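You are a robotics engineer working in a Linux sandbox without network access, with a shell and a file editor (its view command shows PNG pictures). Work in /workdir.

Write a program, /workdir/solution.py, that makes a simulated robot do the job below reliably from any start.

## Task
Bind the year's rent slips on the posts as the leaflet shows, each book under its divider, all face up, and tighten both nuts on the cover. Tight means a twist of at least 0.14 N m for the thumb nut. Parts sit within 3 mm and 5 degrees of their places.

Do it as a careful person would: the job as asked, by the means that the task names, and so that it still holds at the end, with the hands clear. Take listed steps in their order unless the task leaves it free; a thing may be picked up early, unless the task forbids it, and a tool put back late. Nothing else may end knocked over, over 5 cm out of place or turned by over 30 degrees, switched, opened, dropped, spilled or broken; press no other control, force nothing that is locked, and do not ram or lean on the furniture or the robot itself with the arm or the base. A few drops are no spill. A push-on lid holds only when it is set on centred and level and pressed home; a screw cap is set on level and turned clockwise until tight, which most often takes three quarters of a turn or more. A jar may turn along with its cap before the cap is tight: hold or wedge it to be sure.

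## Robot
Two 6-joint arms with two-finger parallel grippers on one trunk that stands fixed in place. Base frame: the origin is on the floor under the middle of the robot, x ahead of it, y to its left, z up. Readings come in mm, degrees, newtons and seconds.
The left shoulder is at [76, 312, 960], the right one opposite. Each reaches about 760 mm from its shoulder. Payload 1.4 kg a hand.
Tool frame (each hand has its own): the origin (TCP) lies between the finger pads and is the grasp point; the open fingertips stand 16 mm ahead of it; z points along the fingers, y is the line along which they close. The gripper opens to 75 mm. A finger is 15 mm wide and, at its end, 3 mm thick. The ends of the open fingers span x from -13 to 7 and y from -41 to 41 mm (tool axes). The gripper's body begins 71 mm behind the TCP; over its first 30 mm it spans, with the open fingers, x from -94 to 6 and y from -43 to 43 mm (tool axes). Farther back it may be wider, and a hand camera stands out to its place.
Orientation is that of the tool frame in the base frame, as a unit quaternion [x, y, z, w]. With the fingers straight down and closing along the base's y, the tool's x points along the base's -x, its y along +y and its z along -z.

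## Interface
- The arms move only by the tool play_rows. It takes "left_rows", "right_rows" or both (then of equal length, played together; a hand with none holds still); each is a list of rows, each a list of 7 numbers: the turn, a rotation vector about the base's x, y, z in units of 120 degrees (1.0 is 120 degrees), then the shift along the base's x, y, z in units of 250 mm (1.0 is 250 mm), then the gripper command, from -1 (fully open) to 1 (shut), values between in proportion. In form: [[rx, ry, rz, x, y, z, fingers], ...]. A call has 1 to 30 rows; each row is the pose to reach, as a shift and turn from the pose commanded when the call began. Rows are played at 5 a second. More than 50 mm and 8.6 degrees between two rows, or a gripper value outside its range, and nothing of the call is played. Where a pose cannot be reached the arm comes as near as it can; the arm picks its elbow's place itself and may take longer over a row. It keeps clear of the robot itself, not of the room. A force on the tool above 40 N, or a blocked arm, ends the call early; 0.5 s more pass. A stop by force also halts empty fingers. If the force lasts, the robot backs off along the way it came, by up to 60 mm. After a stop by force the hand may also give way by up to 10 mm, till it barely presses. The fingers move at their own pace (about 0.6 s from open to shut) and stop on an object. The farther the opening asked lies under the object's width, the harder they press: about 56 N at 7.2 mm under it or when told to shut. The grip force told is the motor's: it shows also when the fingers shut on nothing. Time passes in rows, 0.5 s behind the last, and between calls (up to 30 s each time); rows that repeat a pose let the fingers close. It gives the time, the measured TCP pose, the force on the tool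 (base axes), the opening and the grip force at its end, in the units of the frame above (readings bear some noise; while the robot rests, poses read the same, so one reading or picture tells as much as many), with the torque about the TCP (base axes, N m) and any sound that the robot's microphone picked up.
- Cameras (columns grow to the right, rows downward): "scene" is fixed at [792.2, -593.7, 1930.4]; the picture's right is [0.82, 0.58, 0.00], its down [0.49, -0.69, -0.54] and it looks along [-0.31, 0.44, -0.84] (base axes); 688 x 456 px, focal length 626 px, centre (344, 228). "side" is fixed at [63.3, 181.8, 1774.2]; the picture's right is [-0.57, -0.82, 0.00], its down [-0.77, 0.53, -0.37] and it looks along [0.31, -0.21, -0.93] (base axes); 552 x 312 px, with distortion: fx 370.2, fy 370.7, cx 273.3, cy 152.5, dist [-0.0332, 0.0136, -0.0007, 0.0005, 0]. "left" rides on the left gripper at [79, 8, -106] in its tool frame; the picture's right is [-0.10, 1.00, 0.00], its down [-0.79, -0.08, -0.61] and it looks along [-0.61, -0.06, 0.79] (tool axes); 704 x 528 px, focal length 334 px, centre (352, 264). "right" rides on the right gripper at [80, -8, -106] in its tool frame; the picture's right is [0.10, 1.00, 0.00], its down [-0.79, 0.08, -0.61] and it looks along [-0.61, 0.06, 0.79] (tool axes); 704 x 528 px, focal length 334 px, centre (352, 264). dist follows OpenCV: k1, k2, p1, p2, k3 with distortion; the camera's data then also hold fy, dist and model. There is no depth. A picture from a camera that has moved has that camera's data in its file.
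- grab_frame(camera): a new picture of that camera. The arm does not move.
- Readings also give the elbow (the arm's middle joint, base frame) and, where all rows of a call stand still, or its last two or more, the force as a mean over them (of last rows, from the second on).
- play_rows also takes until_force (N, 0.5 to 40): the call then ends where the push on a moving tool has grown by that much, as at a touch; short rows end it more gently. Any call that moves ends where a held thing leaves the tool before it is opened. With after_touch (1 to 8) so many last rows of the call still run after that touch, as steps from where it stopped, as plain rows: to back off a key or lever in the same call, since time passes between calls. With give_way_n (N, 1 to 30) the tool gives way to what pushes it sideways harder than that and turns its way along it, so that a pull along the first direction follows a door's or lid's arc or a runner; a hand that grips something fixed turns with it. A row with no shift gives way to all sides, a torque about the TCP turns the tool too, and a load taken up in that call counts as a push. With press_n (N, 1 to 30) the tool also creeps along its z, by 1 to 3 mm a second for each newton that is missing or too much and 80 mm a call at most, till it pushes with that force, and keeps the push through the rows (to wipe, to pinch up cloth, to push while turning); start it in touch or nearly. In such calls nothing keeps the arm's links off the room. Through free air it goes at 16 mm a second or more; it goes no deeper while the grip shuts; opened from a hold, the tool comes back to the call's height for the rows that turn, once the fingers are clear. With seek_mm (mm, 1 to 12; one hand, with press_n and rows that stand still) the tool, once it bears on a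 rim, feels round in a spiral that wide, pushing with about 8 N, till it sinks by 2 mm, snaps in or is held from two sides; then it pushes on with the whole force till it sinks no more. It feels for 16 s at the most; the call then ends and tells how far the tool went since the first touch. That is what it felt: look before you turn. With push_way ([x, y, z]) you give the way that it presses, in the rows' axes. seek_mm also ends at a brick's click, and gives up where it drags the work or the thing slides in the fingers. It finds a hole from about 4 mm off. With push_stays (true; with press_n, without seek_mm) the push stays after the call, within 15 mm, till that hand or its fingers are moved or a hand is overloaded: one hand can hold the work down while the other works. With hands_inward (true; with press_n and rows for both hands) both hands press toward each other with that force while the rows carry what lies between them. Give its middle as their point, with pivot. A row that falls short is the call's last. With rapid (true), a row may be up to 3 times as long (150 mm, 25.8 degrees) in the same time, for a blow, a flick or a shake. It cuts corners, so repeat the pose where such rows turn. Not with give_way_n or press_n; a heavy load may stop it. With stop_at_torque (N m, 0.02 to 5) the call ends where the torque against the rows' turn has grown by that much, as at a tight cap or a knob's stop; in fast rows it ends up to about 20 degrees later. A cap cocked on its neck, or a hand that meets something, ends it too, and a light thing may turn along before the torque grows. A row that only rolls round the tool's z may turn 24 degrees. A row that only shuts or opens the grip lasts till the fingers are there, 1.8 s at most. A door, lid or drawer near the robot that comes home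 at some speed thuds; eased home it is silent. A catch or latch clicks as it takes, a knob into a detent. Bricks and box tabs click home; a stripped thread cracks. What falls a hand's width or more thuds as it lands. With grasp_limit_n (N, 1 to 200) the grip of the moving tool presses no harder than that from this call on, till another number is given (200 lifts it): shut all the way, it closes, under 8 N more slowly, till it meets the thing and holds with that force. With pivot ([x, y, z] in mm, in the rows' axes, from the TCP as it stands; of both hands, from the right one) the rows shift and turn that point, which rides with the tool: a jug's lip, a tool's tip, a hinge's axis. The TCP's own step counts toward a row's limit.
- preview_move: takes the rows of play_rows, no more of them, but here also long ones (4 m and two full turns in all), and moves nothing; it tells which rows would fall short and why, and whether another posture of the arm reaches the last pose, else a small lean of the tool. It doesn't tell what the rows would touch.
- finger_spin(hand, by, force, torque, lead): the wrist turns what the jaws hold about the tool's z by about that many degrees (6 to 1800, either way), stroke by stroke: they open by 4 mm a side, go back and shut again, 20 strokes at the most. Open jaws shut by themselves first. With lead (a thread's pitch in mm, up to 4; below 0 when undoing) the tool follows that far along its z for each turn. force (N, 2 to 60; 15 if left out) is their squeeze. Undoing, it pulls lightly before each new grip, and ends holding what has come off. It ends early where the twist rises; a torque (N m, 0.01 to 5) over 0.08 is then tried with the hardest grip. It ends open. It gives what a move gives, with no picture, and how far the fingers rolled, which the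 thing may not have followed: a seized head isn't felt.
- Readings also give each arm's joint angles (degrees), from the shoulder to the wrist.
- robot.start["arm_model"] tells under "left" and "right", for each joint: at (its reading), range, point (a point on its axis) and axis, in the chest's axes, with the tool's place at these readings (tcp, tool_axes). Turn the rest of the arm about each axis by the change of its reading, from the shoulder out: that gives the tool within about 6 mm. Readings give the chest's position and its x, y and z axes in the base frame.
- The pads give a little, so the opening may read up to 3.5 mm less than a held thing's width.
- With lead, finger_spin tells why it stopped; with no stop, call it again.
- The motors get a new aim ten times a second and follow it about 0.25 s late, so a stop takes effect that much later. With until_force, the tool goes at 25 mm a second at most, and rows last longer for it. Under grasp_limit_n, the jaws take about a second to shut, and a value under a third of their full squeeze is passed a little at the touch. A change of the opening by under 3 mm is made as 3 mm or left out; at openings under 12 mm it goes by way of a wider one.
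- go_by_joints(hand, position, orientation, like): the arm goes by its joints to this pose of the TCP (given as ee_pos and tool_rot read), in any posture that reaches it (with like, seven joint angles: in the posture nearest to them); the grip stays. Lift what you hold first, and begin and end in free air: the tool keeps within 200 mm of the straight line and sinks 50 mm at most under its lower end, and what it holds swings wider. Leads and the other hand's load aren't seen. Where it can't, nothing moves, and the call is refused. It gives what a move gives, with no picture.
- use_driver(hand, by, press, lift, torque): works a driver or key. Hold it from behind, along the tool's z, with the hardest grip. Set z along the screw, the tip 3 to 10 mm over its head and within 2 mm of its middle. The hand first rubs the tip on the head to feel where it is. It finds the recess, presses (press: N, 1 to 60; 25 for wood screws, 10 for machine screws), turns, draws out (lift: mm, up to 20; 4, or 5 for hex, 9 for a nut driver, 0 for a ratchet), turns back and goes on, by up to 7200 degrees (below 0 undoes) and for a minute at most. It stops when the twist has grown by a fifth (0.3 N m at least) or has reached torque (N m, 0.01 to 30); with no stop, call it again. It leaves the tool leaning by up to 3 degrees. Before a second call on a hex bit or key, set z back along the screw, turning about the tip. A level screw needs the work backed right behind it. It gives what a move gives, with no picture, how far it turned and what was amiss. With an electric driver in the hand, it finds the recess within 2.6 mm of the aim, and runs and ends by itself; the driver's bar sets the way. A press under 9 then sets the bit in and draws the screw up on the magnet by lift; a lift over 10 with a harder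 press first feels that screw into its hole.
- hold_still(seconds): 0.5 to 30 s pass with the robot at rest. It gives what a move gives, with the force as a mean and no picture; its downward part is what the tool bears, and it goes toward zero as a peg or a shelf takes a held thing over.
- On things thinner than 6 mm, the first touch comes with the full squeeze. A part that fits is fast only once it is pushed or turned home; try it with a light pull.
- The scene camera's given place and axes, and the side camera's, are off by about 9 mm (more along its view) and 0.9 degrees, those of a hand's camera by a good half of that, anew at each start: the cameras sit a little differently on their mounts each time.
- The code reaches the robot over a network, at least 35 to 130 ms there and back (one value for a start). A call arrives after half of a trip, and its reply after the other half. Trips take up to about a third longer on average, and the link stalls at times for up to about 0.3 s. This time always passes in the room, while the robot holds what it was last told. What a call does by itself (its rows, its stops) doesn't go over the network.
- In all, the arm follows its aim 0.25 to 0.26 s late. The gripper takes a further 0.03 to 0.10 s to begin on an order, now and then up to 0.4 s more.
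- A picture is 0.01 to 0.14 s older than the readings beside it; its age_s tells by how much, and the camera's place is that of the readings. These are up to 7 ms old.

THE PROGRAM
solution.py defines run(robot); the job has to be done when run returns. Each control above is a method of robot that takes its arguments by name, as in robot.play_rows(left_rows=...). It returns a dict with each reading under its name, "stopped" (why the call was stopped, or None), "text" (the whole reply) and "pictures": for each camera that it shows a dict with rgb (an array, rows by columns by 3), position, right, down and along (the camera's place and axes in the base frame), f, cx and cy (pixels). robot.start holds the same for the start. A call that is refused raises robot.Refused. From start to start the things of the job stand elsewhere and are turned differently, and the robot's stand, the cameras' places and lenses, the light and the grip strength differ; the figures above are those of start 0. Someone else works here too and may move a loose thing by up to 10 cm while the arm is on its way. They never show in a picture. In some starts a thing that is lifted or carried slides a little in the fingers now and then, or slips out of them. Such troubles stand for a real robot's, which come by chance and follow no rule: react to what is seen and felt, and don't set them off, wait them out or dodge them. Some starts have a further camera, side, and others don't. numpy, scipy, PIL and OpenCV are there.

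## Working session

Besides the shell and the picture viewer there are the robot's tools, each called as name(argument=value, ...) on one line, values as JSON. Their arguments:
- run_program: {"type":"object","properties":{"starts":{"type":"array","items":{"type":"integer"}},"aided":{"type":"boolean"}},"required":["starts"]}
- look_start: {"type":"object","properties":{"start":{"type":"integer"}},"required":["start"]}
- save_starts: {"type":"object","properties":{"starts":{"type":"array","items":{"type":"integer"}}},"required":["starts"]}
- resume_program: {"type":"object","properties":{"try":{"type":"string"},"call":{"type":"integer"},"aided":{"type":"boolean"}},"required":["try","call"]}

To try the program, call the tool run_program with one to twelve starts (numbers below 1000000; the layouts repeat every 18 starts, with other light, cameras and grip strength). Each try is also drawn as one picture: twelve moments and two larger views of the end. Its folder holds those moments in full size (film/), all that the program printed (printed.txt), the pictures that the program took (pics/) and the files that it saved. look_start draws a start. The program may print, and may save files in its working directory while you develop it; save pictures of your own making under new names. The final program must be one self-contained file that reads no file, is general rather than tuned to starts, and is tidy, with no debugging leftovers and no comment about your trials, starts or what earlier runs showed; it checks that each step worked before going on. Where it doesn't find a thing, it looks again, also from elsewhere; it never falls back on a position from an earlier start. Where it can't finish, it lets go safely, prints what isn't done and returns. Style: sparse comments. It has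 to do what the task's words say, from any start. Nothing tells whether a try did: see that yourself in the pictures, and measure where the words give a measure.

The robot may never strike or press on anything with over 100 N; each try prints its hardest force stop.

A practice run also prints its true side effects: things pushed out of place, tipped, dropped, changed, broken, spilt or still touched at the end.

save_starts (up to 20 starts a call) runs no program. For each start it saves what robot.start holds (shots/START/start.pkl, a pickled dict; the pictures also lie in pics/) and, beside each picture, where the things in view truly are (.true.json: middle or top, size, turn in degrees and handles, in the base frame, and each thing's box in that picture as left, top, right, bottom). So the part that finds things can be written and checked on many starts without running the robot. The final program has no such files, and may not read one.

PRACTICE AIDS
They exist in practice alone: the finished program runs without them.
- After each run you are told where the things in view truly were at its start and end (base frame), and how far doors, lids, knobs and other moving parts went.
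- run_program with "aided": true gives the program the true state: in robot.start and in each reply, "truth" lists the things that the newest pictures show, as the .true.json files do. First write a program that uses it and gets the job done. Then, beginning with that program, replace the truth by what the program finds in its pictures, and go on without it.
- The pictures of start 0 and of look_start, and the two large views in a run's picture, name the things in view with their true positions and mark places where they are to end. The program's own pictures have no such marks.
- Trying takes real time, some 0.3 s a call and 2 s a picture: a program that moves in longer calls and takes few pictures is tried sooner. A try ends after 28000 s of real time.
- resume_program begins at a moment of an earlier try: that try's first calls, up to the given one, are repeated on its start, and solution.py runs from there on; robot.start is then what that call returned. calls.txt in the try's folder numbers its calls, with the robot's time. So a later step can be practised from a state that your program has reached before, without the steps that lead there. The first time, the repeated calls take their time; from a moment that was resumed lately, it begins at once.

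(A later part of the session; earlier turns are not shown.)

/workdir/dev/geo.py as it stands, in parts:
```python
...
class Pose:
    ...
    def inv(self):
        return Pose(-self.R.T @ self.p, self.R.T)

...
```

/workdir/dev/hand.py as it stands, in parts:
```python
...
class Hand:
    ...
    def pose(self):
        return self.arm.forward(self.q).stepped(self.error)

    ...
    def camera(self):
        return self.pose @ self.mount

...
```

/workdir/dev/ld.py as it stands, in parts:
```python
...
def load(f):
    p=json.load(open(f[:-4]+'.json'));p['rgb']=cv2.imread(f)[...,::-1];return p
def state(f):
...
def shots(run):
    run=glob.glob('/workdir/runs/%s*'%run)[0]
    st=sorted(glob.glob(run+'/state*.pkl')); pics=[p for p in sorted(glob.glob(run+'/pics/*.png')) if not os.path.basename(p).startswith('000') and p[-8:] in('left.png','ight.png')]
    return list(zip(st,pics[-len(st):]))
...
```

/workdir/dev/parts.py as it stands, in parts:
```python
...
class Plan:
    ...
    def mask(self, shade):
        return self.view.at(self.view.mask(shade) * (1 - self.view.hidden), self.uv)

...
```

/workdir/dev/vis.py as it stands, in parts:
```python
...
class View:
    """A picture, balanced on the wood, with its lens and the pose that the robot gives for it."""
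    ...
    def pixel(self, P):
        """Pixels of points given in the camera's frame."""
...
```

```bash
cd /workdir; cat dev/carry.py dev/plates.py dev/job.py dev/dbg.py
```

```text
from desk import *


def tips_at(point, R):
    """The tool's pose that has the fingertips centred over a point and their lowest corner at its height."""
    tips = TIPS @ R.T
    return Pose(point - np.r_[tips[:, :2].mean(0), tips[:, 2].min()], R)


def opening_for(thing, grasp):
    """The fingers open wider where they close across a plate at a slant."""
    return OPEN if isinstance(thing, Plate) and abs(grasp.R[1, 1]) > .1 else thing.opening


def squared(thing, grasp):
    """A grasp as it is once the fingers have turned the thing square to their pads."""
    across = grasp.R[:, 1]
    square = unit(across * ([1, 0, 0] if isinstance(thing, Plate) else [1, 1, 0]))
    axis = np.cross(across, square)
    turned = grasp.turned(angle(across, square) * axis / max(norm(axis), 1e-9), grasp(TIPS.mean(0)))
    return turned.shifted(-square * (turned.p @ square))


def lift_to_clear(desk, thing, pose, most):
    """By how much a grasp must be raised for the fingers to stay off other things; None if by more than most."""
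    P = pose(np.concatenate([gripper_points(gap) for gap in (thing.opening + 4, thing.width)]))
    return next((h for h in np.arange(0, most + .1, 1.5) if not desk.blocked(P + h * UP, thing)), None)


def strain(hand, *poses):
    """A cost that grows near the arm's full stretch, where it moves less exactly, and near grasps that failed."""
    if any(hand.slack(p) < 3 for p in poses):
        return np.inf
    cost = 100 / min(hand.arm.inverse(p)[1] for p in poses)
    for failed in hand.failed:
        far, turn = failed.gap(poses[0])
        cost += (far < 35) * (12 * (turn < 18) + 8 * (angle(failed.R[2], poses[0].R[2]) < 6))
    return cost


def pick(desk, hand, thing, grasp):
    """Takes a thing with the tool at grasp in its frame; gives False if it lies otherwise than planned."""
    planned = thing.pose
    desk.use(hand)
    hand.opening = OPEN
    hand.travel(hand.within_reach((planned @ grasp).shifted(70 * UP)), CLEAR)
    for height in (22, 0):
        fit = desk.observe(hand, [thing])
        log('over', thing.name, fit and fit.support(thing), (planned.inv @ thing.pose).p)
        if height and (not fit or fit.support(thing)[1] < .55):
            hand.failed.append(planned @ grasp)
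            thing.pose = None
            return False
        far, turn = planned.gap(thing.pose)
        if far > 14 or turn > 8 or hand.slack(thing.pose @ grasp) < 0:
            hand.rise(CLEAR)
            return False
        hand.opening = opening_for(thing, grasp)
        hand.glide(hand.within_reach((thing.pose @ grasp).shifted(height * UP), 1), step=12 if height else 5)
    near_floor = lift_to_clear(desk, thing, (thing.pose @ grasp).shifted(-1.5 * UP), 0) is None
    trim = -1.5 * near_floor * UP
    for attempt in range(5):
        lag = hand.pose.p - (thing.pose @ grasp).p
        fit = desk.observe(hand, [thing])
        if fit and fit.denies(thing):
            hand.failed.append(thing.pose @ grasp)
            thing.pose = None
            raise Mishap(f'the {thing.name} moved under the fingers')
        goal = thing.pose @ grasp
        off = hand.pose.p - goal.p
        across = (off * [1, 1, 0]) @ goal.R[:, :2]
        log('pick', thing.name, across, off[2], near_floor, fit and fit.support(thing))
        centred, blocked = (np.abs(across) < thing.leeway + .4 * attempt).all(), off[2] > 5
        if centred and -3.5 < off[2] < 2 - .5 * near_floor + min(attempt, 2):
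            break
        if attempt == 4 or attempt and centred and blocked:
            hand.failed.append(goal)
            raise Mishap(f'the fingers did not get round the {thing.name}')
        trim = np.clip(trim - .7 * lag * [1, 1, not blocked], -6, 6)
        hand.glide(hand.pose.shifted(14 * UP), goal.shifted(trim + 12 * UP), goal.shifted(trim), step=5)
    if abs(hand.grip(0, grasp_limit_n=thing.squeeze) - thing.width) > .2 * thing.width:
        thing.pose = None
        hand.failed.append(goal)
        raise Mishap(f'the grip on the {thing.name} failed')
    for rest in desk.rests:
        if thing in desk.plates and rest.give > 3 and norm(rest.pose.p[:2] - thing.pose.p[:2]) < 8:
            rest.pose.p[:2], rest.give = thing.pose.p[:2], 1.
    hand.load, hand.held = thing, squared(thing, thing.pose.inv @ hand.pose).inv
    lifted = hand.pose.shifted((25 + max(BOARD_Z - thing.pose(thing.corners)[:, 2].min(), 0)) * UP)
    over = desk.board.pose(np.clip(desk.board.pose.inv(thing.pose.p), [-125, -290, -99], [125, 290, 99]))
    hand.glide(hand.within_reach(lifted), hand.within_reach(lifted.shifted(over - thing.pose.p)), step=8)
    desk.observe(hand)
    return True


def put_down(desk, hand, spot):
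    """Lays the load down at a pose."""
    thing = hand.load
    hand.travel(hand.within_reach((spot @ hand.held.inv).shifted(25 * UP)), CLEAR)
    desk.observe(hand)
    low = spot.shifted((lift_to_clear(desk, thing, spot @ hand.held.inv, 9) or 0) * UP)
    hand.glide(hand.within_reach(low @ hand.held.inv, 1), step=5)
    desk.observe(hand)
    hand.glide(hand.within_reach((low @ hand.held.inv).shifted(-UP), 1), step=3)
    thing.pose, thing.give, thing.ways = hand.pose @ hand.held, 6., thing.askew
    thing.pose.p[2] = spot.p[2]
    hand.release()
    hand.rise(CLEAR)


class Descent:
    """Lowers a load along one line, always in the same way, so that what a look finds can be corrected.

    Heights are those of the load over the pose entry, at which its holes just meet the tips of the posts.
    """

    def __init__(self, desk, hand, entry, holes):
        self.desk, self.hand, self.entry, self.holes = desk, hand, entry, holes
        hand.travel(hand.within_reach(entry.shifted(28 * UP) @ hand.held.inv), CLEAR)
        desk.observe(hand)
        if hand.slack(entry @ hand.held.inv) < 0:
            raise Mishap(f'the {hand.load.name} sits badly in the hand')
        self.line = hand.chain.forward(hand.joints(entry @ hand.held.inv))
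        self.lead = FRICTION * np.where(self.q(-5) > self.q(5) - .02, 1, -1)
        self.z = (entry.inv @ hand.pose @ hand.held).p[2]
        self.off, self.miss, self.seen = None, None, False

    def q(self, z):
        return self.hand.chain.inverse(self.line.shifted(z * UP))[0]

    def approach(self, z):
        back = self.q(20) - self.lead - .6 * np.sign(self.lead)
        way = [self.q(h) + self.lead for h in np.r_[19, np.linspace(15, z, 6)]]
        self.hand.run([self.q(max(self.z, 16)), back, back, self.q(21), *way])
        self.z = z

    def to(self, z, step=2.):
        """Goes on to height z; tells how far the hand stays above its aim."""
        lead = self.lead if z < self.z else self.lead * [1, -1, -1, -1, 1, 1]
        self.hand.run([self.q(h) + lead for h in np.linspace(self.z, z, int(abs(z - self.z) / step) + 2)[1:]])
        self.z = z
        return self.hand.read.p[2] - self.line.p[2] - z

    def look(self):
        """How far the load's holes are from the entry."""
        self.seen = self.desk.observe(self.hand) is not None
        self.off = self.entry.inv @ self.hand.pose @ self.hand.held
        self.miss = self.off(self.holes) - self.holes
        log('z', round(self.z), self.miss.ravel(), rotvec(self.off.R))
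        return self.miss

    def rub(self, strokes):
        """Feels for the holes while the load bears on the posts, and goes a little deeper once it sinks."""
        hand, miss = self.hand, self.entry.R @ self.miss.mean(0)
        sank = hand.rub(hand.pose.shifted(-miss), bearing(-miss), strokes)
        off = hand.read.p - self.line.p
        self.z = off[2]
        if sank:
            self.line = self.line.shifted(off * [1, 1, 0])
            self.to(self.z - 3)
            self.look()

    def enter(self, sink):
        """Gets the holes over the posts by sink millimetres; after a miss it tries the likeliest spot that is left."""
        spots = grid(-3.5, 3.5, -3.5, 3.5, .25)[:, :2]

        def near(point, spread):
            return np.exp(-((spots - point) ** 2).sum(1) / (2 * spread ** 2))

        belief, toward = near(0, .9) + .1 * near(0, 2.), np.zeros(2)
        for attempt in range(20):
            self.approach(5)
            miss = self.look()
            if not self.seen:
                continue
            turn = rotvec(self.off.R)
            centre = (self.hand.read @ self.hand.held)(self.holes.mean(0)) - self.z * UP
            if np.linalg.norm(miss[:, :2] - toward, axis=1).max() < 1. + .02 * attempt:
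                self.to(self.z - miss[:, 2].max() - 7)
                if self.look()[:, 2].max() > -sink:
                    self.rub(5)
                if self.miss[:, 2].max() < -sink:
                    return
                belief *= 1 - .75 * near(miss[:, :2].mean(0), .8)
                toward = spots[belief.argmax()]
                self.to(10, 4)
            shift = (miss.mean(0) - [*toward, 5]) * [1, 1, .6]
            gain = .7 if attempt else 1.
            self.line = self.line.turned(-gain * turn, centre).shifted(-gain * self.entry.R @ shift)
        raise Mishap(f'the {self.hand.load.name} did not go on')
from carry import *

DEPTH = {'book': 13., 'divider': 9.5, 'cover': 11.}


def plate_grasps(plate, rough):
    """Grasps across a plate's width, in its frame, easiest first; rough ones trade a firm seat for reach."""
    grasps = []
    for lean in (0, 3, 6, 9) if rough else (0, 3):
        for skew in range(-25, 26, 5) if rough else (0,):
            for pitch in range(-40, 21, 5):
                for along in (0, -14, 14):
                    effort = 5 * lean + 1.5 * abs(skew) + .4 * abs(pitch + 5) + 2.5 * max(-20 - pitch, 0) + .3 * abs(along)
                    grasps += [(effort, lean, flip + skew, pitch, along) for flip in (90, -90)]
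    for effort, lean, yaw, pitch, along in sorted(grasps):
        yield effort, lean, tips_at([0, along, -DEPTH[plate.kind]], rot([0, -lean, 0]) @ facing(yaw, pitch))


def choose_grasp(desk, plate, start, goal, rough=False):
    """The cost, hand and grasp that take a plate most easily from start to goal."""
    best = np.inf, None, None
    for effort, lean, grasp in plate_grasps(plate, rough):
        if effort > best[0]:
            break
        holds = [squared(plate, grasp)] + [grasp] * (not rough)
        for hand in desk.hands:
            cost = effort + 3 * (hand is not desk.working) + 1.5 * strain(hand, start @ grasp, (start @ grasp).shifted(25 * UP))
            if cost < best[0]:
                ends = [(goal @ g).shifted(h * UP) for g in holds for h in ((0, 25) if rough else (-50, 25))]
                cost += (1.5 if rough else 7) * strain(hand, *ends)
            if cost < best[0]:
                lift = lift_to_clear(desk, plate, start @ grasp, DEPTH[plate.kind] - 1.9 - .45 * lean)
                cost += np.inf if lift is None else .5 * lift + 3 * max(lift + 7 - DEPTH[plate.kind], 0)
                if cost < best[0]:
                    best = cost, hand, grasp.shifted(lift * UP)
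    return best


def plate_spots(desk, plate):
    """Places to lay a plate for a while: free rests and, for a book, the bare board beside the binder."""
    beds = [r.pose for r in desk.free_rests]
    if plate.kind == 'book' and len(beds) < 3:
        beds += [desk.binder.pose @ Pose([-8, y, -BASE_THICK], rz(turn)) for y in (-120, 120) for turn in (90, -90)]
    return [bed.shifted(plate.thick * UP) for bed in beds if not desk.blocked(bed(grid(-34, 34, -66, 66)) + UP, plate)]


def entry_pose(desk, thing):
    return desk.binder.pose @ Pose([0, 0, POST_HEIGHT + thing.thick])


def plan_plate(desk, plate):
    """The hand and grasp for a plate, and where to lay it first if the posts cannot be reached with that grasp."""
    entry = entry_pose(desk, plate)
    best = *choose_grasp(desk, plate, plate.pose, entry), None
    if best[0] > 50:
        onward = sorted(((choose_grasp(desk, plate, s, entry)[0], s) for s in plate_spots(desk, plate)), key=lambda o: o[0])
        for later, spot in onward:
            if later + 40 < best[0]:
                cost, hand, grasp = choose_grasp(desk, plate, plate.pose, spot, True)
                best = min(best, (40 + later + .3 * cost, hand, grasp, spot), key=lambda b: b[0])
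    if best[1] is None:
        plate.pose = None
        raise Mishap(f'no grasp on the {plate.name} was found')
    log(plate.name, best[0], best[1].name, pr(best[2]), best[3] and best[3].p)
    return best[1:]


def seat_pose(desk, plate):
    return desk.binder.pose @ Pose([0, 0, sum(p.thick for p in desk.stack) + plate.thick])


def thread_plate(desk, hand, plate):
    """Threads the held plate on the posts, lowers it and lets it drop the last bit."""
    way = Descent(desk, hand, entry_pose(desk, plate), HOLES)
    way.enter(1.5)
    seat = seat_pose(desk, plate)
    tips = hand.held.inv(np.concatenate([TIPS + [0, side * HALF[0], 0] for side in (-1, 1)]))[:, 2].min()
    stop = seat.p[2] - way.entry.p[2] + max(-tips - plate.thick, 0) + 1.5
    for _ in range(10):
        goal, lag = way.z - way.miss[:, 2].mean() + stop, 0
        while way.z > goal and lag < 4.5:
            lag = way.to(max(way.z - 12, goal), 2.5)
        if way.look()[:, 2].max() < stop + 4:
            break
        way.rub(12)
    hand.release()
    plate.pose = seat
    hand.rise(CLEAR + 10)


def threaded(desk, plate):
    holes = desk.binder.pose.inv(plate.pose(HOLES)) - HOLES
    return np.abs(holes[:, :2]).max() < 4 and holes[:, 2].max() < POST_HEIGHT + plate.thick


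def press_home(desk, plate):
    """Rubs a plate that has caught on the posts with the shut fingers."""
    options = []
    for hand in desk.hands:
        for x in (16, 4, -6):
            for yaw in (90, -90):
                for pitch in range(-35, 11, 5):
                    pose = tips_at(plate.pose([x, 0, 0]), desk.binder.pose.R @ facing(yaw, pitch))
                    if not desk.blocked(pose(gripper_points(8)) - 3 * UP, plate, *desk.stack):
                        cost = abs(x - 16) + .4 * abs(pitch + 5) + 10 * (hand is not desk.working)
                        options.append((cost + 3 * strain(hand, pose, pose.shifted(15 * UP)), hand, pose))
    cost, hand, pose = min(options, key=lambda o: o[0], default=[np.inf] * 3)
    if cost == np.inf:
        plate.pose = None
        raise Mishap(f'the {plate.name} cannot be pressed down')
    log('press', cost, hand.name, pr(pose))
    desk.use(hand)
    hand.opening = 2.
    hand.travel(pose.shifted(15 * UP), CLEAR)
    desk.observe(hand)
    hand.glide(pose.shifted(-4 * UP), step=4)
    hand.rub(pose, 70 * plate.pressed, 8)
    plate.pressed += 1
    hand.opening = OPEN
    hand.rise(CLEAR + 10)


def seated(desk, plate):
    """Checks that the plate lies flat on top of the stack, and adds it to the stack if so."""
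    seat = seat_pose(desk, plate)
    plate.pose, plate.give, plate.ways = seat, 1., plate.askew
    desk.stack.append(plate)
    fit = desk.observe(desk.working, [plate])
    off = seat.inv @ plate.pose
    high = off(HOLES)[:, 2]
    caught = POST_SHOULDER - sum(p.thick for p in desk.stack[:-1])
    allowed = np.clip(caught / 2, 1.7, 4.5) + .4 * plate.pressed
    log('placed', plate.name, fit and fit.support(plate), pr(off), high)
    if not fit or fit.support(plate)[1] < .6:
        plate.pose = None
    elif threaded(desk, plate) and max(high.max(), 1.2 * np.ptp(high)) < allowed:
        plate.pose, plate.ways = Pose([*plate.pose.p[:2], seat.p[2]], rz(plate.pose.yaw)), FLAT
        return True
    desk.stack.pop()
    return False


def stack_plate(desk, plate):
    """One attempt to get a plate on the stack, or a step nearer to it."""
    if plate.pose is None:
        desk.locate(plate)
    if threaded(desk, plate):
        press_home(desk, plate)
        return seated(desk, plate)
    hand, grasp, spot = plan_plate(desk, plate)
    if not pick(desk, hand, plate, grasp):
        return False
    if spot is not None:
        put_down(desk, hand, spot)
        return False
    thread_plate(desk, hand, plate)
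    return seated(desk, plate)
from nuts import *


def free_hands(desk):
    """Lays down what a hand still holds, and takes the hand up."""
    hand = desk.working
    if hand is None:
        return
    load = hand.load
    if load is not None and hand.gap > load.width - 12:
        if load in desk.plates:
            spots = plate_spots(desk, load)
        else:
            spots = [resting(load, s, (hand.pose @ hand.held).R) for s in nut_spots(desk, load)]
        spot = min(spots, key=lambda s: strain(hand, s @ hand.held.inv) + norm(s.p - hand.pose.p) / 100, default=None)
        if spot is not None:
            try:
                return put_down(desk, hand, spot)
            except Mishap:
                pass
    if hand.load is not None:
        hand.load.pose = None
        hand.release()
    elif hand.opening == 0:
        hand.grip(min(hand.gap + 15, OPEN))
    hand.rise(CLEAR + 10)


def persist(desk, step, *args):
    """Repeats a step until it reports success."""
    for _ in range(20):
        try:
            if step(desk, *args):
                trace('save', desk)
                return
        except (Mishap, desk.robot.Refused) as mishap:
            print(f'Trying again: {mishap}.')
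            log('MISHAP', mishap)
            free_hands(desk)
    raise Unfinished('a step kept failing')


def fasten(desk, nut, hole):
    """One attempt to get a nut tight on a post, or a step nearer to it."""
    if nut.pose is None or norm((nut.pose.p - desk.binder.pose(hole))[:2]) > 3:
        if not set_nut(desk, nut, hole):
            return False
    tighten(desk, nut)
    return True


def run(robot):
    robot = trace('robot', robot)
    desk = Desk(robot)
    desk = trace('desk', desk)
    try:
        desk.survey()
        for plate in desk.plates:
            persist(desk, stack_plate, plate)
        # the second nut presses the stack together, so both are gone over twice
        for nut, hole in 2 * list(zip(desk.nuts, HOLES)):
            persist(desk, fasten, nut, hole)
    except (Unfinished, robot.Refused) as why:
        left = [f'stacking the {plate.name}' for plate in desk.plates if plate not in desk.stack]
        left += [f'tightening the {side} nut' for side, nut in zip(('right', 'left'), desk.nuts) if not nut.tight]
        print(f'Stopped: {why}. Not done: {", ".join(left) or "the last check of the nuts"}.')
        free_hands(desk)
    if desk.working is not None:
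        desk.park(desk.working)
import pickle,sys,io,glob,re
np.set_printoptions(precision=1,suppress=True,linewidth=200,sign=' ')
CALLS=[0]; SEEN={}; RESUME=None; TRUTH=[None]
def pr(p): return '%s%s'%(p.p,rotvec(p.R))
class Proxy:
    def __init__(self,robot):
        self._r=robot; self.start=robot.start; self.Refused=robot.Refused
        if RESUME: self.start=pickle.load(open('/workdir/shots/%s/start.pkl'%glob.glob('/workdir/runs/%s*'%RESUME[0])[0].split('start')[-1],'rb'))
    def __getattr__(self,n):
        f=getattr(self._r,n)
        def g(**k):
            CALLS[0]+=1; r=f(**k); SEEN['t']=r.get('time',SEEN.get('t'))
            if r.get('stopped'): log('STOP',r['stopped'][:60])
            if r.get('truth'): TRUTH[0]=r['truth']
            t=r['text']; i=t.find('sound')
            if i>=0: log('SOUND',t[i:i+60].split('\n')[0])
            x=[l for l in t.split('\n') if l.strip() and not re.match(r'(stops so far|time|left_|right_|chest|camera|age_s|(left|right) joints allow)',l)]
            if x and n!='grab_frame': log('TEXT',' '.join(x)[:260])
            return r
        return g
class _P(pickle.Pickler):
    def persistent_id(self,o):
        if isinstance(o,Proxy): return 'robot'
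        if isinstance(o,(View,Fit)): return 'none'
        if isinstance(o,type) and globals().get(o.__name__) is o and o.__module__==__name__: return 'class:'+o.__name__
def save(obj,name):
    with open(name+'.pkl','wb') as f: _P(f).dump((CALLS[0],obj))
def restore(robot,run,name):
    class U(pickle.Unpickler):
        def persistent_load(self,i): return robot if i=='robot' else None if i=='none' else globals()[i[6:]]
    CALLS[0],obj=U(open(glob.glob('/workdir/runs/%s*/%s.pkl'%(run,name))[0],'rb')).load()
    return obj
def trace(tag,x):
    if tag=='robot': SEEN['robot']=Proxy(x); return SEEN['robot']
    if tag=='desk' and RESUME:
        d=restore(SEEN['robot'],*RESUME)
        for new,old in zip([x,*x.hands],[d,*d.hands]):
            for k,v in vars(new).items(): vars(old).setdefault(k,v)
        for new,old in zip([x.binder,x.board,*x.plates,*x.nuts],[d.binder,d.board,*d.plates,*d.nuts]): old.body=new.body; old.close_up=getattr(new,'close_up',None)
        for h in d.hands: h.gain=None if h.gain is None else np.float32(h.gain)
        for r in d.rests: r.body=rest_body()
        SEEN['done']=[n for n in d.nuts if n.pose is not None and n.pose.p[2]>790 and len(d.stack)==9 and 'at' in RESUME[1]]; return d
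    if tag=='save': save(x,'at%03d'%CALLS[0]); log('SAVED t=%.0f'%SEEN.get('t',0))
    SEEN[tag]=x; return x
def snap(view,fits):
    im=np.clip(view.img,0,255).astype('u1')[...,::-1].copy()
    im[view.hidden>0]=(im[view.hidden>0]*.85+np.array([25,0,0])).astype('u1')
    for f in fits:
      if f is not None and len(f.points):
        for (u,v),g in zip(view.pixel(f.cam.inv(f.points)),f.good): cv2.circle(im,(int(u*8),int(v*8)),6,(255,255,0) if g else (255,0,255),-1,cv2.LINE_AA,3)
    cv2.imwrite('d%03d.jpg'%CALLS[0],im)
_observe=Desk.observe
def observe(self,hand,*a,**k):
    SEEN['inhand']=None
    r=_observe(self,hand,*a,**k); f,g=SEEN['fit'],SEEN['inhand']; snap(hand.view,(f,g)); save(self,'state%03d'%CALLS[0])
    log('  see n=%d sh=%.2f err=%s'%(f.count,f.share,str(hand.error)+('' if r else ' FAIL')),'' if g is None else 'held %.2f %s'%(g.share,pr(hand.held)))
    return r
Desk.observe=observe
def log(*a):
    with open('log.txt','a') as f: print(CALLS[0],*['%.2f'%x if isinstance(x,float) else '(%d %.2f)'%x if isinstance(x,tuple) else x for x in a],file=f)
_persist=persist
def persist(desk,step,thing,*a):
    if thing in desk.stack: return
    if thing in SEEN.get('done',[]): SEEN['done'].remove(thing); return
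    return _persist(desk,step,thing,*a)
_survey=Desk.survey
Desk.survey=lambda self: self.binder.pose is None and _survey(self)
Nut.tight=False; Plate.pressed=0
```

```bash
cd /workdir; grep -n "" runs/046_start55/log.txt | awk -F'[: ]' '$2>=425 && $2<=500' | cut -c1-220 | cut -d: -f2- | head -120
```

```text
425 turn -17.07 19.60 [0.01, -0.09, 0.08] [-7.1, -6.2, 0.4]
428   see n=484 sh=0.88 err=[-0.5  0.9 -0.7 -0.2  0.  -0. ] 
428 take [-0.5 -1.1] -0.48 3.22 (41 0.63) [ 0.9  0.3  0.5]
430 turn -17.06 19.60 [0.19, -0.11, 0.1] [-10.6, -9.5, -0.3]
433   see n=485 sh=0.87 err=[-0.5  0.9 -0.5 -0.2 -0.  -0. ] 
433 take [-0.4  0.2] 0.61 2.87 (39 0.60) [ 0.2  0.2  0.2]
435 turn -17.21 19.60 [0.01, 0.03, 0.07] [-8.6, -8.7, 0.6]
438   see n=479 sh=0.87 err=[-0.6  0.7 -0.9 -0.2  0.  -0. ] 
438 take [-0.1  0. ] -0.84 2.60 (41 0.63) [ 0.2 -0.  -0.6]
440 turn -17.10 19.60 [0.01, -0.01, 0.11] [-7.5, -7.7, 0.5]
443   see n=467 sh=0.85 err=[-0.5  0.6 -0.5 -0.2 -0.  -0.1] 
443 take [-0.  -0.3] -1.28 2.40 (40 0.62) [ 0.2  0.2 -0.7]
445 turn -17.09 19.60 [0.1, -0.12, 0.11] [-10.6, -9.7, 0.3]
448   see n=494 sh=0.89 err=[-0.6  0.9 -0.5 -0.2 -0.  -0. ] 
448 take [-0.9  0.2] -0.72 2.11 (47 0.72) [ 0.   0.3  0.3]
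450 turn -16.75 19.60 [-0.02, 0.11, 0.08] [-10.1, -9.6, 1.0]
453   see n=482 sh=0.88 err=[-0.4  0.7 -0.5 -0.2  0.  -0. ] 
453 take [ 0.7  0.3] -0.71 1.82 (37 0.57) [ 0.1  0.   0.5]
455 turn -17.40 19.80 [0.17, 0.0, -0.01] [-2.7, -3.0, -0.6]
458   see n=469 sh=0.88 err=[-0.5  0.8 -0.4 -0.1 -0.   0. ] 
458 take [ 0.2 -0.1] -0.98 1.43 (27 0.55) [ 0.6  0.5  0.7]
460 turn -17.14 19.80 [0.0, -0.05, 0.07] [-1.4, -1.9, 0.1]
463   see n=484 sh=0.88 err=[-0.6  0.7 -0.5 -0.1 -0.   0. ] 
463 take [-0.7 -0.2] -0.54 1.30 (36 0.55) [ 0.4  0.9  1.1]
465 turn -17.23 19.80 [0.25, 0.06, 0.1] [-9.8, -10.1, 0.1]
468   see n=496 sh=0.90 err=[-0.5  0.9 -0.8 -0.1  0.   0. ] 
468 take [-1.2 -0.6] 0.42 0.98 (41 0.63) [ 0.   0.4  1. ]
470 turn -17.08 19.60 [-0.14, -0.05, 0.11] [-9.8, -8.8, 0.5]
473   see n=473 sh=0.87 err=[-0.7  0.7 -0.6 -0.1  0.  -0. ] 
473 take [ 0.8  1.7] -1.48 0.72 (38 0.58) [-0.6 -0.   0. ]
475 turn -16.92 19.80 [-0.1, 0.04, 0.06] [1.6, -1.1, 0.4]
478   see n=471 sh=0.88 err=[-0.4  0.6 -0.7 -0.1  0.   0. ] 
478 take [ 0.5 -1.4] 0.54 0.41 (37 0.57) [ 0.7  0.4  0.8]
480 turn -17.14 19.60 [0.14, -0.04, 0.12] [-9.9, -9.0, -0.1]
483   see n=459 sh=0.88 err=[-0.6  0.8 -0.6 -0.1 -0.   0. ] 
483 MISHAP a nut came off its post
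485   see n=562 sh=0.87 err=[-0.5  1.3 -1.2 -0.2  0.   0.1] 
485 locate nut 0.61 [ 642.  202.  757.]
488   see n=263 sh=0.94 err=[-1.4  0.7 -0.8 -0.2  0.  -0. ] 
490   see n=564 sh=0.94 err=[-0.4  0.4  0.4 -0.   0.2  0.1] 
492 locate nut 0.33 [ 618. -251.  757.]
493 locate nut 0.67 [ 636.  307.  757.]
495   see n=154 sh=0.96 err=[-1.2  0.2  0.6 -0.4 -0.4 -0. ] 
496 AIM [ 0.3 -0.6 -0.7  1.2  0.3 -0.1]
498   see n=701 sh=0.93 err=[-1.7 -0.9 -0.7  0.  -0.1 -0. ] 
498 locate nut 0.36 [ 399. -245.  757.]
```

```bash
cd /workdir; cat dev/dm.py; cat dev/ld.py; ls runs/046_start55 | grep -E "^d4[5-9]"
```

```text
import sys,glob; sys.path.insert(0,'/workdir/dev')
from mont import mont
run=sorted(glob.glob('/workdir/runs/%s*'%sys.argv[1]))[0]
a=sys.argv+[None]*3
mont([f'{run}/d{int(n):03d}.jpg' for n in a[2].split(',')],'/workdir/pics/a.png',int(a[3] or 2),float(a[4] or 1),a[5] and [int(x) for x in a[5].split(',')])
import sys; sys.path[:0]=['/workdir','/workdir/dev']
import importlib,glob,pickle,json,os
import solution as S
from solution import *
sys.path.insert(0,'/workdir')
def load(f):
    p=json.load(open(f[:-4]+'.json'));p['rgb']=cv2.imread(f)[...,::-1];return p
def state(f):
    class U(pickle.Unpickler):
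        def persistent_load(self,i): return None if i in('robot','none') else getattr(S,i[6:])
    d=U(open(f,'rb')).load()[1]
    for p in d.plates:
        if not hasattr(p,'close_up'): p.close_up=_close(p.kind,p.shade)
    for h in d.hands: h.gain=None if h.gain is None else np.float32(h.gain)
    for n in d.nuts: n.close_up=n.body
    return d
@functools.cache
def _close(k,s): return Plate(k,s).close_up
def shots(run):
    run=glob.glob('/workdir/runs/%s*'%run)[0]
    st=sorted(glob.glob(run+'/state*.pkl')); pics=[p for p in sorted(glob.glob(run+'/pics/*.png')) if not os.path.basename(p).startswith('000') and p[-8:] in('left.png','ight.png')]
    return list(zip(st,pics[-len(st):]))
def draw(view,fits,scale=1):
    im=np.clip(view.img,0,255).astype('u1')[...,::-1].copy()
    im=cv2.resize(im,None,fx=scale,fy=scale,interpolation=cv2.INTER_CUBIC)
    for f in fits:
      if f is not None and len(f.points):
        for (u,v),g in zip((view.pixel(f.cam.inv(f.points))+.5)*scale-.5,f.good): cv2.circle(im,(int(u*8),int(v*8)),8,(255,255,0) if g else (255,0,255),-1,cv2.LINE_AA,3)
    return im
def flat(view,cam,pose,x0,x1,y0,y1,k=8):
    i,j=np.indices((int((x1-x0)*k),int((y1-y0)*k)))
    P=np.dstack([x1-(i+.5)/k,y1-(j+.5)/k,0*i]); return np.clip(view.at(view.img,view.pixel(cam.inv(pose(P)))),0,255).astype('u1')[...,::-1].copy()
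np.set_printoptions(precision=2,suppress=True,linewidth=200,sign=' ')
d453.jpg
d458.jpg
d463.jpg
d468.jpg
d473.jpg
d478.jpg
d483.jpg
d485.jpg
d488.jpg
d490.jpg
d495.jpg
d498.jpg
```

```bash
cd /workdir; python3 dev/dm.py 046_start55 453,478,483,485 2 2.2 200,120,520,380
```

```text
(no output)
```

View /workdir/pics/a.png

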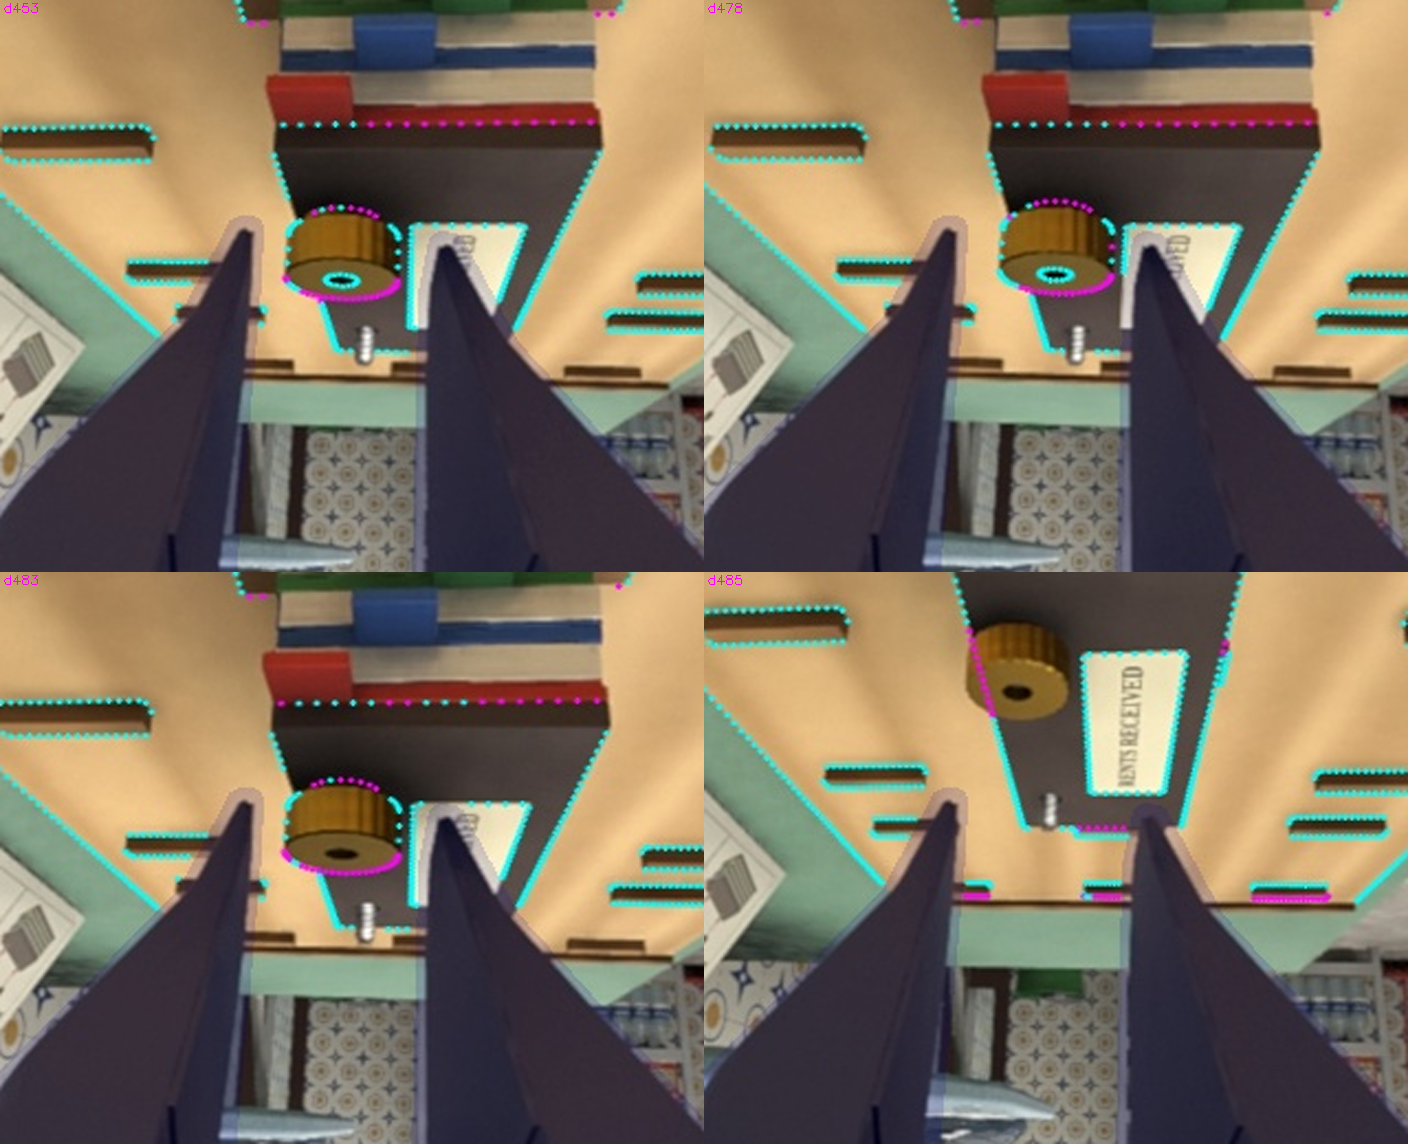

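```bash
cd /workdir/dev; cat > t46.py <<'E'
from ld import *
sh=dict((int(s[-7:-4]),(s,p)) for s,p in shots('046_start55'))
for n in (483,485):
    s,p=sh[n]; d=state(s); h=d.working
    v=View(load(p),h.gain)
    print(n,p,v.gain)
    if n==483:
        nut=d.nuts[0]
        for P in [(7,0,0),(0,7,0),(-7,0,0),(0,-7,0),(0,-9.5,0),(0,9.5,0)]:
            u,w=v.pixel(h.camera.inv(nut.pose(P))).round().astype(int); print(P,u,w,v.H[w,u],v.S[w,u],v.V[w,u])
        u=355
        for w in range(208,262,2): print(w,v.H[w,u].round(),v.S[w,u].round(2),v.V[w,u].round(2),v.mask('brass')[w,u])
    else:
        u=333
        for w in range(140,192,2): print(w,v.H[w,u].round(),v.S[w,u].round(2),v.V[w,u].round(2),v.mask('brass')[w,u])
        print('wood',[(v.H[w,u].round(),v.S[w,u].round(2),v.V[w,u].round(2)) for u,w in ((280,180),(450,160),(300,130))])
E
python3 t46.py
```

```text
483 /workdir/runs/046_start55/pics/532_right.png [ 1.04  1.03  0.99]
(7, 0, 0) 339 247 38.974632 0.62122107 0.43211946
(0, 7, 0) 357 253 39.056564 0.5893406 0.43373975
(-7, 0, 0) 372 248 38.92505 0.60698074 0.45640033
(0, -7, 0) 354 241 38.84498 0.63007593 0.4282735
(0, -9.5, 0) 353 239 38.60742 0.64227325 0.3983405
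(0, 9.5, 0) 357 255 37.575203 0.5287066 0.41429794
208 16.0 0.22 0.11 0.0
210 11.0 0.21 0.09 0.0
212 25.0 0.33 0.08 0.0
214 32.0 0.86 0.08 0.0
216 33.0 0.95 0.17 1.0
218 37.0 0.83 0.42 1.0
220 37.0 0.88 0.46 1.0
222 36.0 0.87 0.48 1.0
224 36.0 0.87 0.51 1.0
226 35.0 0.87 0.53 1.0
228 35.0 0.87 0.52 1.0
230 36.0 0.87 0.51 1.0
232 35.0 0.87 0.52 1.0
234 35.0 0.87 0.54 1.0
236 35.0 0.83 0.5 1.0
238 37.0 0.85 0.32 1.0
240 39.0 0.62 0.43 0.0
242 39.0 0.63 0.43 1.0
244 39.0 0.6 0.4 0.0
246 38.0 0.78 0.18 1.0
248 32.0 1.0 0.09 0.0
250 37.0 0.67 0.24 1.0
252 39.0 0.57 0.43 0.0
254 39.0 0.57 0.42 0.0
256 35.0 0.44 0.37 0.0
258 23.0 0.25 0.31 0.0
260 14.0 0.2 0.32 0.0
485 /workdir/runs/046_start55/pics/534_right.png [ 1.    0.99  0.94]
140 18.0 0.2 0.1 0.0
142 28.0 0.55 0.11 0.0
144 33.0 0.77 0.29 1.0
146 34.0 0.84 0.44 1.0
148 35.0 0.88 0.46 1.0
150 34.0 0.89 0.46 1.0
152 34.0 0.88 0.5 1.0
154 34.0 0.87 0.53 1.0
156 34.0 0.88 0.51 1.0
158 35.0 0.88 0.5 1.0
160 37.0 0.77 0.54 1.0
162 39.0 0.73 0.51 1.0
164 40.0 0.71 0.51 1.0
166 39.0 0.71 0.5 1.0
168 39.0 0.71 0.5 1.0
170 39.0 0.71 0.5 1.0
172 40.0 0.7 0.5 1.0
174 40.0 0.7 0.49 1.0
176 39.0 0.69 0.49 1.0
178 40.0 0.71 0.49 1.0
180 39.0 0.71 0.48 1.0
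182 39.0 0.7 0.48 1.0
184 37.0 0.62 0.46 1.0
186 32.0 0.47 0.39 0.0
188 30.0 0.4 0.4 0.0
190 31.0 0.39 0.51 0.0
wood [(np.float32(34.0), np.float32(0.48), np.float32(0.78)), (np.float32(34.0), np.float32(0.43), np.float32(0.87)), (np.float32(35.0), np.float32(0.46), np.float32(0.69))]
```

```bash
cd /workdir; awk '$1>=345 && $1<=470' runs/046_start71/log.txt | cut -c1-200
```

```text
345 SAVED t=534
346 AIM [ 1.3  2.4 -0.4 -1.   0.4  1.5]
348   see n=240 sh=0.84 err=[-0.7  1.5 -1.4  0.3 -0.1 -0.1] 
348 inspect nut 39.4874 [-181.8 -138.4   -3.2][-10.4 -46.9   8.8] 47.97
348 shift 71.40 left [272.1 -91.3 751.1][176.6   9.3 -28. ] [ 396.5  199.6  745. ] 18.56
350 AIM [ 0.8  0.3  1.4 -1.2 -0.3  1.1]
352   see n=154 sh=0.85 err=[ 2.4 -0.  -1.2 -0.3 -0.1  0.5] 
352 over nut (23 0.70) [-0.2 -0.2 -0.3]
354   see n=139 sh=0.83 err=[ 3.5  0.2 -0.4  0.4 -0.1  0. ] 
354 over nut (25 0.83) [ 0.4 -1.   0.5]
356   see n=129 sh=0.88 err=[ 1.7 -0.6 -2.3  0.4  0.1  0. ] 
356 pick nut [-4.  -0.6] -2.41 False (28 0.90)
358   see n=129 sh=0.85 err=[ 1.2 -0.7 -1.   0.4  0.1 -0.4] 
358 pick nut [ 1.8 -0.7] 1.50 False (28 0.93)
361   see n=60 sh=0.98 err=[ 0.7 -0.7 -0.2  0.1 -0.1 -0.1] held 0.41 [-1.7  0.   7.8][   9.1 -114.8   -5.8]
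364   see n=81 sh=0.84 err=[-2.4 -1.1 -1.2 -0.1  0.2 -0.7] held 0.55 [-2.5 -0.1  7.8][   9.1 -115.2   -5.7]
366   see n=20 sh=0.57 err=[-2.4 -1.1 -1.2 -0.1  0.2 -0.7] FAIL held 0.48 [-2.5 -0.1  7.8][   9.1 -115.2   -5.7]
371   see n=595 sh=0.92 err=[ 0.9 -2.5  0.6 -0.3 -0.6 -0.1] 
371 inspect nut 70.0 [-59.5 156.7   6.3][ 0.9 -1.7 -0.5] 1.89
371 nut 10.67 left [ 2.4 -3.6  6.6][-151.2   81.5   19.9]
373   see n=626 sh=0.87 err=[-0.8  0.3  0.4 -0.2 -0.2  0.1] 
373 over nut (70 1.00) [ 0.3 -0.1  0. ]
375   see n=518 sh=0.90 err=[-0.6 -0.4  0.1 -0.3 -0.1 -0.1] 
375 over nut (61 0.87) [ 0.1 -0.5  0. ]
377   see n=371 sh=0.89 err=[-0.4 -0.8  0.8 -0.1 -0.  -0.3] 
377 pick nut [ 2.  -1.1] 0.18 True (70 1.00)
380   see n=464 sh=0.89 err=[-1.1 -0.6 -0.1 -0.2 -0.1 -0.3] held 1.00 [-5.1 -0.   9. ][150.9 -81.  -20.8]
382   see n=639 sh=0.96 err=[-1.   0.3  1.1 -0.  -0.   0.1] held 1.00 [-5.6 -0.1  9.7][150.4 -80.8 -22. ]
384   see n=585 sh=0.94 err=[-1.   0.4  1.1  0.  -0.   0.1] held 1.00 [-5.4 -0.   9.6][150.3 -80.7 -22.4]
384 z 5 [ 1.6 -1.2  3.2] [-0.5 -0.4  0.1]
386   see n=579 sh=0.93 err=[-0.9  0.5  1.4  0.  -0.   0.1] held 1.00 [-5.7 -0.1  9.9][150.2 -80.7 -22.6]
386 z 5 [-1.1  1.1  5. ] [-1.3 -0.6  0. ]
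388   see n=583 sh=0.94 err=[-0.8  0.3  1.4  0.  -0.   0.1] held 1.00 [-5.5 -0.1  9.7][150.3 -80.8 -22.7]
388 z 5 [ 0.8  0.1  5. ] [-2.1 -0.6 -0.3]
390   see n=579 sh=0.94 err=[-0.8  0.   1.5  0.  -0.   0.1] held 1.00 [-5.4 -0.   9.5][150.3 -80.8 -22.6]
390 z -7 [ 1.2 -0.7 -0.5] [-2.  -0.5 -0.3]
391 rub [ 0.1  1.6 -0. ] [-0. -0. -4.] [-5.5, 2.9, 2.5]
392 rub [-1.3 -0.6  0.7] [-0.1 -1.1 -4. ] [4.4, -2.4, 2.0]
393 rub [-1.1 -1.4 -0.1] [ 0.8 -0.7 -4. ] [-4.6, 4.3, 3.5]
394 rub [ 0.7  1.5  0.6] [ 1.6  0.3 -4. ] [2.4, -1.5, 3.1]
395 rub [-0.5 -1.   0.6] [ 1.1 -0.8 -4. ] [3.9, -1.3, 1.7]
398   see n=591 sh=0.94 err=[-1.3  0.2  1.2 -0.   0.   0.1] held 1.00 [-5.5 -0.1  9.6][150.4 -80.8 -22.6]
398 z 5 [ 0.1 -1.6  5. ] [-3.8 -0.1  0.3]
400   see n=586 sh=0.95 err=[-0.8 -0.   1.  -0.  -0.   0.1] held 0.98 [-5.5 -0.1  9.7][150.3 -80.8 -22.7]
400 z 5 [ 0.6  0.6  4.9] [-6.   1.1 -0.3]
402   see n=594 sh=0.97 err=[-0.9 -0.1  0.5 -0.1 -0.1  0.1] held 1.00 [-5.7 -0.1  9.8][150.4 -80.8 -22.6]
402 z 5 [-2.   2.   4.4] [-9.   3.8  0.4]
404   see n=551 sh=0.91 err=[-1.1 -0.8  0.2 -0.  -0.   0.1] held 0.98 [-5.7 -0.2  9.9][150.4 -80.9 -22.1]
404 z 5 [ 0.7  1.1  4.6] [-13.    9.6   0.2]
406   see n=515 sh=0.91 err=[-0.6 -0.6 -0.2 -0.1  0.1  0. ] held 1.00 [-5.8 -0.2 10. ][150.4 -81.  -22.1]
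406 z 5 [-0.4 -0.5  4.4] [-17.5  19.6   0.9]
408   see n=521 sh=0.93 err=[-0.5 -0.6  0.1 -0.1  0.1  0. ] held 0.96 [-5.9 -0.2 10.1][150.4 -81.  -22. ]
408 z -6 [-0.5 -0.4  0.5] [-17.5  19.9   0.9]
409 rub [-0.3 -3.3 -1. ] [-0. -0. -4.] [-0.6, 2.3, 0.2]
410 rub [ 1.7 -0.9 -0.7] [ 0.2  2.3 -4. ] [1.3, -4.9, 1.2]
411 rub [-1.2 -1.7 -1. ] [-1.   2.9 -4. ] [1.4, -1.0, 0.7]
412 rub [ 0.3  0.1 -1.6] [-0.1  4.1 -4. ] [-7.2, 5.5, 2.4]
413 rub [ 0.2  0.4 -1.1] [-0.3  4.1 -4. ] [-0.2, -2.0, -0.1]
416   see n=387 sh=0.84 err=[-0.5 -0.4 -0.8 -0.   0.2  0. ] held 1.00 [-6.1 -0.2 10.5][150.5 -81.  -22.4]
416 z 5 [-0.5  0.9  4.4] [-21.2  37.    2.1]
418   see n=370 sh=0.86 err=[-0.8 -0.9 -0.5  0.   0.1 -0. ] held 1.00 [-6.2 -0.1 10.6][150.6 -81.1 -22.5]
418 z -6 [-0.2  1.7  1. ] [-21.2  38.1   2. ]
419 rub [ 1.9  0.5  0.6] [-0. -0. -4.] [3.8, -6.3, -1.0]
420 rub [ 0.  -2.5 -0.3] [-1.3 -0.3 -4. ] [-1.8, 3.9, 2.6]
421 rub [ 1.7  0.6  0.3] [-1.3  1.4 -4. ] [2.2, -4.7, 0.2]
422 rub [-1.8 -0.8  0.1] [-2.5  1.  -4. ] [0.0, 1.5, 1.0]
423 rub [ 0.3  1.3 -0.1] [-1.3  1.6 -4. ] [-3.1, 3.9, 1.8]
426   see n=72 sh=0.71 err=[ 0.5  0.5 -2.6 -0.5 -0.6 -0.8] held 1.00 [-6.4 -0.2 10.7][150.5 -81.2 -22.4]
426 z 5 [ 0.3 -1.5  4.5] [-18.6  67.7   6.1]
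428   see n=55 sh=0.62 err=[ 0.3  0.5 -1.7 -0.2 -0.4 -0.4] held 1.00 [-6.4 -0.2 10.7][150.4 -81.3 -22.3]
428 z -7 [-0.5 -4.5  3.1] [-20.2  69.7   6.7]
429 rub [ 0.5  1.8  1.3] [-0. -0. -4.] [-1.5, 7.5, 3.3]
430 rub [ 0.8  4.8  1.2] [-0.4 -1.2 -4. ] [-0.2, -2.1, 0.5]
431 rub [-4.  -1.9  1.4] [-1.  -4.5 -4. ] [-0.3, 5.0, 2.8]
432 rub [ 2.6  1.3  2.7] [ 1.9 -3.2 -4. ] [0.0, -1.0, -0.2]
433 rub [-1.   0.1  2.2] [ 0.1 -4.1 -4. ] [2.5, -4.2, -0.9]
435 TEXT left hand out of reach, approached as far as the arm can: row 6 (row 6: joint 4 at its end (1 is at the shoulder); short by 22.0 mm and 8.0 degrees)
436   see n=12 sh=0.13 err=[ 0.3  0.5 -1.7 -0.2 -0.4 -0.4] FAIL held 1.00 [-6.3 -0.2 10.6][150.4 -81.1 -22.1]
436 z 5 [-17.5 103.8  23. ] [-29.4  92.4 -16.6]
437 STOP stopped in row 2 (left hand): the force on the tool passed i
437 TEXT the left forearm leant on something, up to 27 N stopped in row 2 (left hand): the force on the tool passed its limit at 42 N (the readings are from after the stop); the commanded pose is now 
438   see n=39 sh=0.41 err=[ 0.3  0.5 -1.7 -0.2 -0.4 -0.4] FAIL held 1.00 [-6.3 -0.2 10.6][150.3 -81.  -22. ]
438 z 5 [-18.2 112.2  28.6] [-30.2  93.9 -17.8]
439 TEXT left hand out of reach, approached as far as the arm can: row 1 (row 1: joint 4 at its end (1 is at the shoulder); short by 22.0 mm and 4.0 degrees)
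440   see n=36 sh=0.31 err=[ 0.3  0.5 -1.7 -0.2 -0.4 -0.4] FAIL held 0.98 [-6.2 -0.2 10.5][150.3 -80.9 -21.9]
440 z 5 [-18.4 113.3  28. ] [-29.7  94.2 -17.8]
441 STOP stopped in row 2 (left hand): the arm was blocked; the comma
441 TEXT the left forearm leant on something, up to 19 N stopped in row 2 (left hand): the arm was blocked; the commanded pose is now the measured one
442   see n=20 sh=0.18 err=[ 0.3  0.5 -1.7 -0.2 -0.4 -0.4] FAIL held 1.00 [-6.5 -0.2 10.9][150.4 -80.9 -22. ]
442 z 5 [-19.7 120.1  32.7] [-28.7  95.5 -18.2]
443 TEXT left hand out of reach, approached as far as the arm can: row 1 (row 1: joint 4 at its end (1 is at the shoulder); short by 12.0 mm and 2.0 degrees) the left forearm leant on something, up to
444   see n=17 sh=0.14 err=[ 0.3  0.5 -1.7 -0.2 -0.4 -0.4] FAIL held 1.00 [-6.6 -0.2 11.1][150.4 -80.9 -22. ]
444 z 5 [-20.1 126.9  32. ] [-28.3  96.3 -20.1]
445 STOP stopped in row 2 (left hand): the arm was blocked (forearm o
445 TEXT the left forearm leant on something, up to 19 N stopped in row 2 (left hand): the arm was blocked (forearm on something outside); the commanded pose is now the measured one
446   see n=15 sh=0.12 err=[ 0.3  0.5 -1.7 -0.2 -0.4 -0.4] FAIL held 1.00 [-6.6 -0.2 11. ][150.5 -80.9 -22. ]
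446 z 5 [-19.7 131.1  36.2] [-27.3  97.2 -19.9]
447 STOP stopped in row 3 (left hand): the arm was blocked (forearm o
447 TEXT the left forearm leant on something, up to 20 N stopped in row 3 (left hand): the arm was blocked (forearm on something outside); the commanded pose is now the measured one
448   see n=12 sh=0.10 err=[ 0.3  0.5 -1.7 -0.2 -0.4 -0.4] FAIL held 1.00 [-6.5 -0.2 10.9][150.5 -80.9 -22. ]
448 z 5 [-18.9 140.8  41.7] [-26.1  99.4 -21.4]
449 STOP stopped in row 3 (left hand): the arm was blocked; the comma
449 TEXT the left forearm leant on something, up to 30 N stopped in row 3 (left hand): the arm was blocked; the commanded pose is now the measured one
450   see n=3 sh=0.03 err=[ 0.3  0.5 -1.7 -0.2 -0.4 -0.4] FAIL held 1.00 [-6.5 -0.2 10.9][150.5 -80.9 -22. ]
450 z 5 [-18.6 146.8  45.4] [-25.3 100.7 -22.3]
451 STOP stopped in row 3 (left hand): the arm was blocked (forearm o
451 TEXT the left forearm leant on something, up to 26 N stopped in row 3 (left hand): the arm was blocked (forearm on something outside); the commanded pose is now the measured one
452   see n=6 sh=0.05 err=[ 0.3  0.5 -1.7 -0.2 -0.4 -0.4] FAIL held 1.00 [-6.7 -0.2 11.1][150.5 -80.8 -22. ]
452 z 5 [-18.7 150.5  47.4] [-25.  101.2 -22.3]
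453 STOP stopped in row 4 (left hand): the arm was blocked; the comma
453 TEXT the left forearm leant on something, up to 24 N stopped in row 4 (left hand): the arm was blocked; the commanded pose is now the measured one
454   see n=3 sh=0.03 err=[ 0.3  0.5 -1.7 -0.2 -0.4 -0.4] FAIL held 1.00 [-6.7 -0.2 11.1][150.7 -80.9 -22.2]
454 z 5 [-18.5 156.9  53.5] [-24.3 102.7 -22.5]
454 MISHAP the nut did not go on
455 STOP stopped in row 5 (left hand): the arm was blocked; the comma
455 TEXT the left forearm leant on something, up to 12 N stopped in row 5 (left hand): the arm was blocked; the commanded pose is now the measured one
456   see n=6 sh=0.05 err=[ 0.  0.  0.  0.  0.  0.] FAIL held 1.00 [-6.6 -0.2 10.9][150.6 -80.7 -22.1]
457 TEXT the left forearm leant on something, up to 13 N
458 STOP stopped in row 8 (left hand): the force on the tool passed i
458 TEXT stopped in row 8 (left hand): the force on the tool passed its limit at 40 N (the readings are from after the stop); the commanded pose is now the measured one
459   see n=34 sh=0.15 err=[ 0.  0.  0.  0.  0.  0.] FAIL held 1.00 [-6.6 -0.2 11. ][150.7 -80.7 -22.1]
461 STOP stopped in row 8 (left hand): the force on the tool passed i
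461 TEXT stopped in row 8 (left hand): the force on the tool passed its limit at 40 N (the readings are from after the stop); the commanded pose is now the measured one
465 AIM [ 1.3 -0.8 -2.6  2.6  1.   3.4]
467 AIM [ 0.2 -0.2  0.9 -0.3  0.2  1.2]
469   see n=16 sh=0.04 err=[ 0.  0.  0.  0.  0.  0.] FAIL 
```

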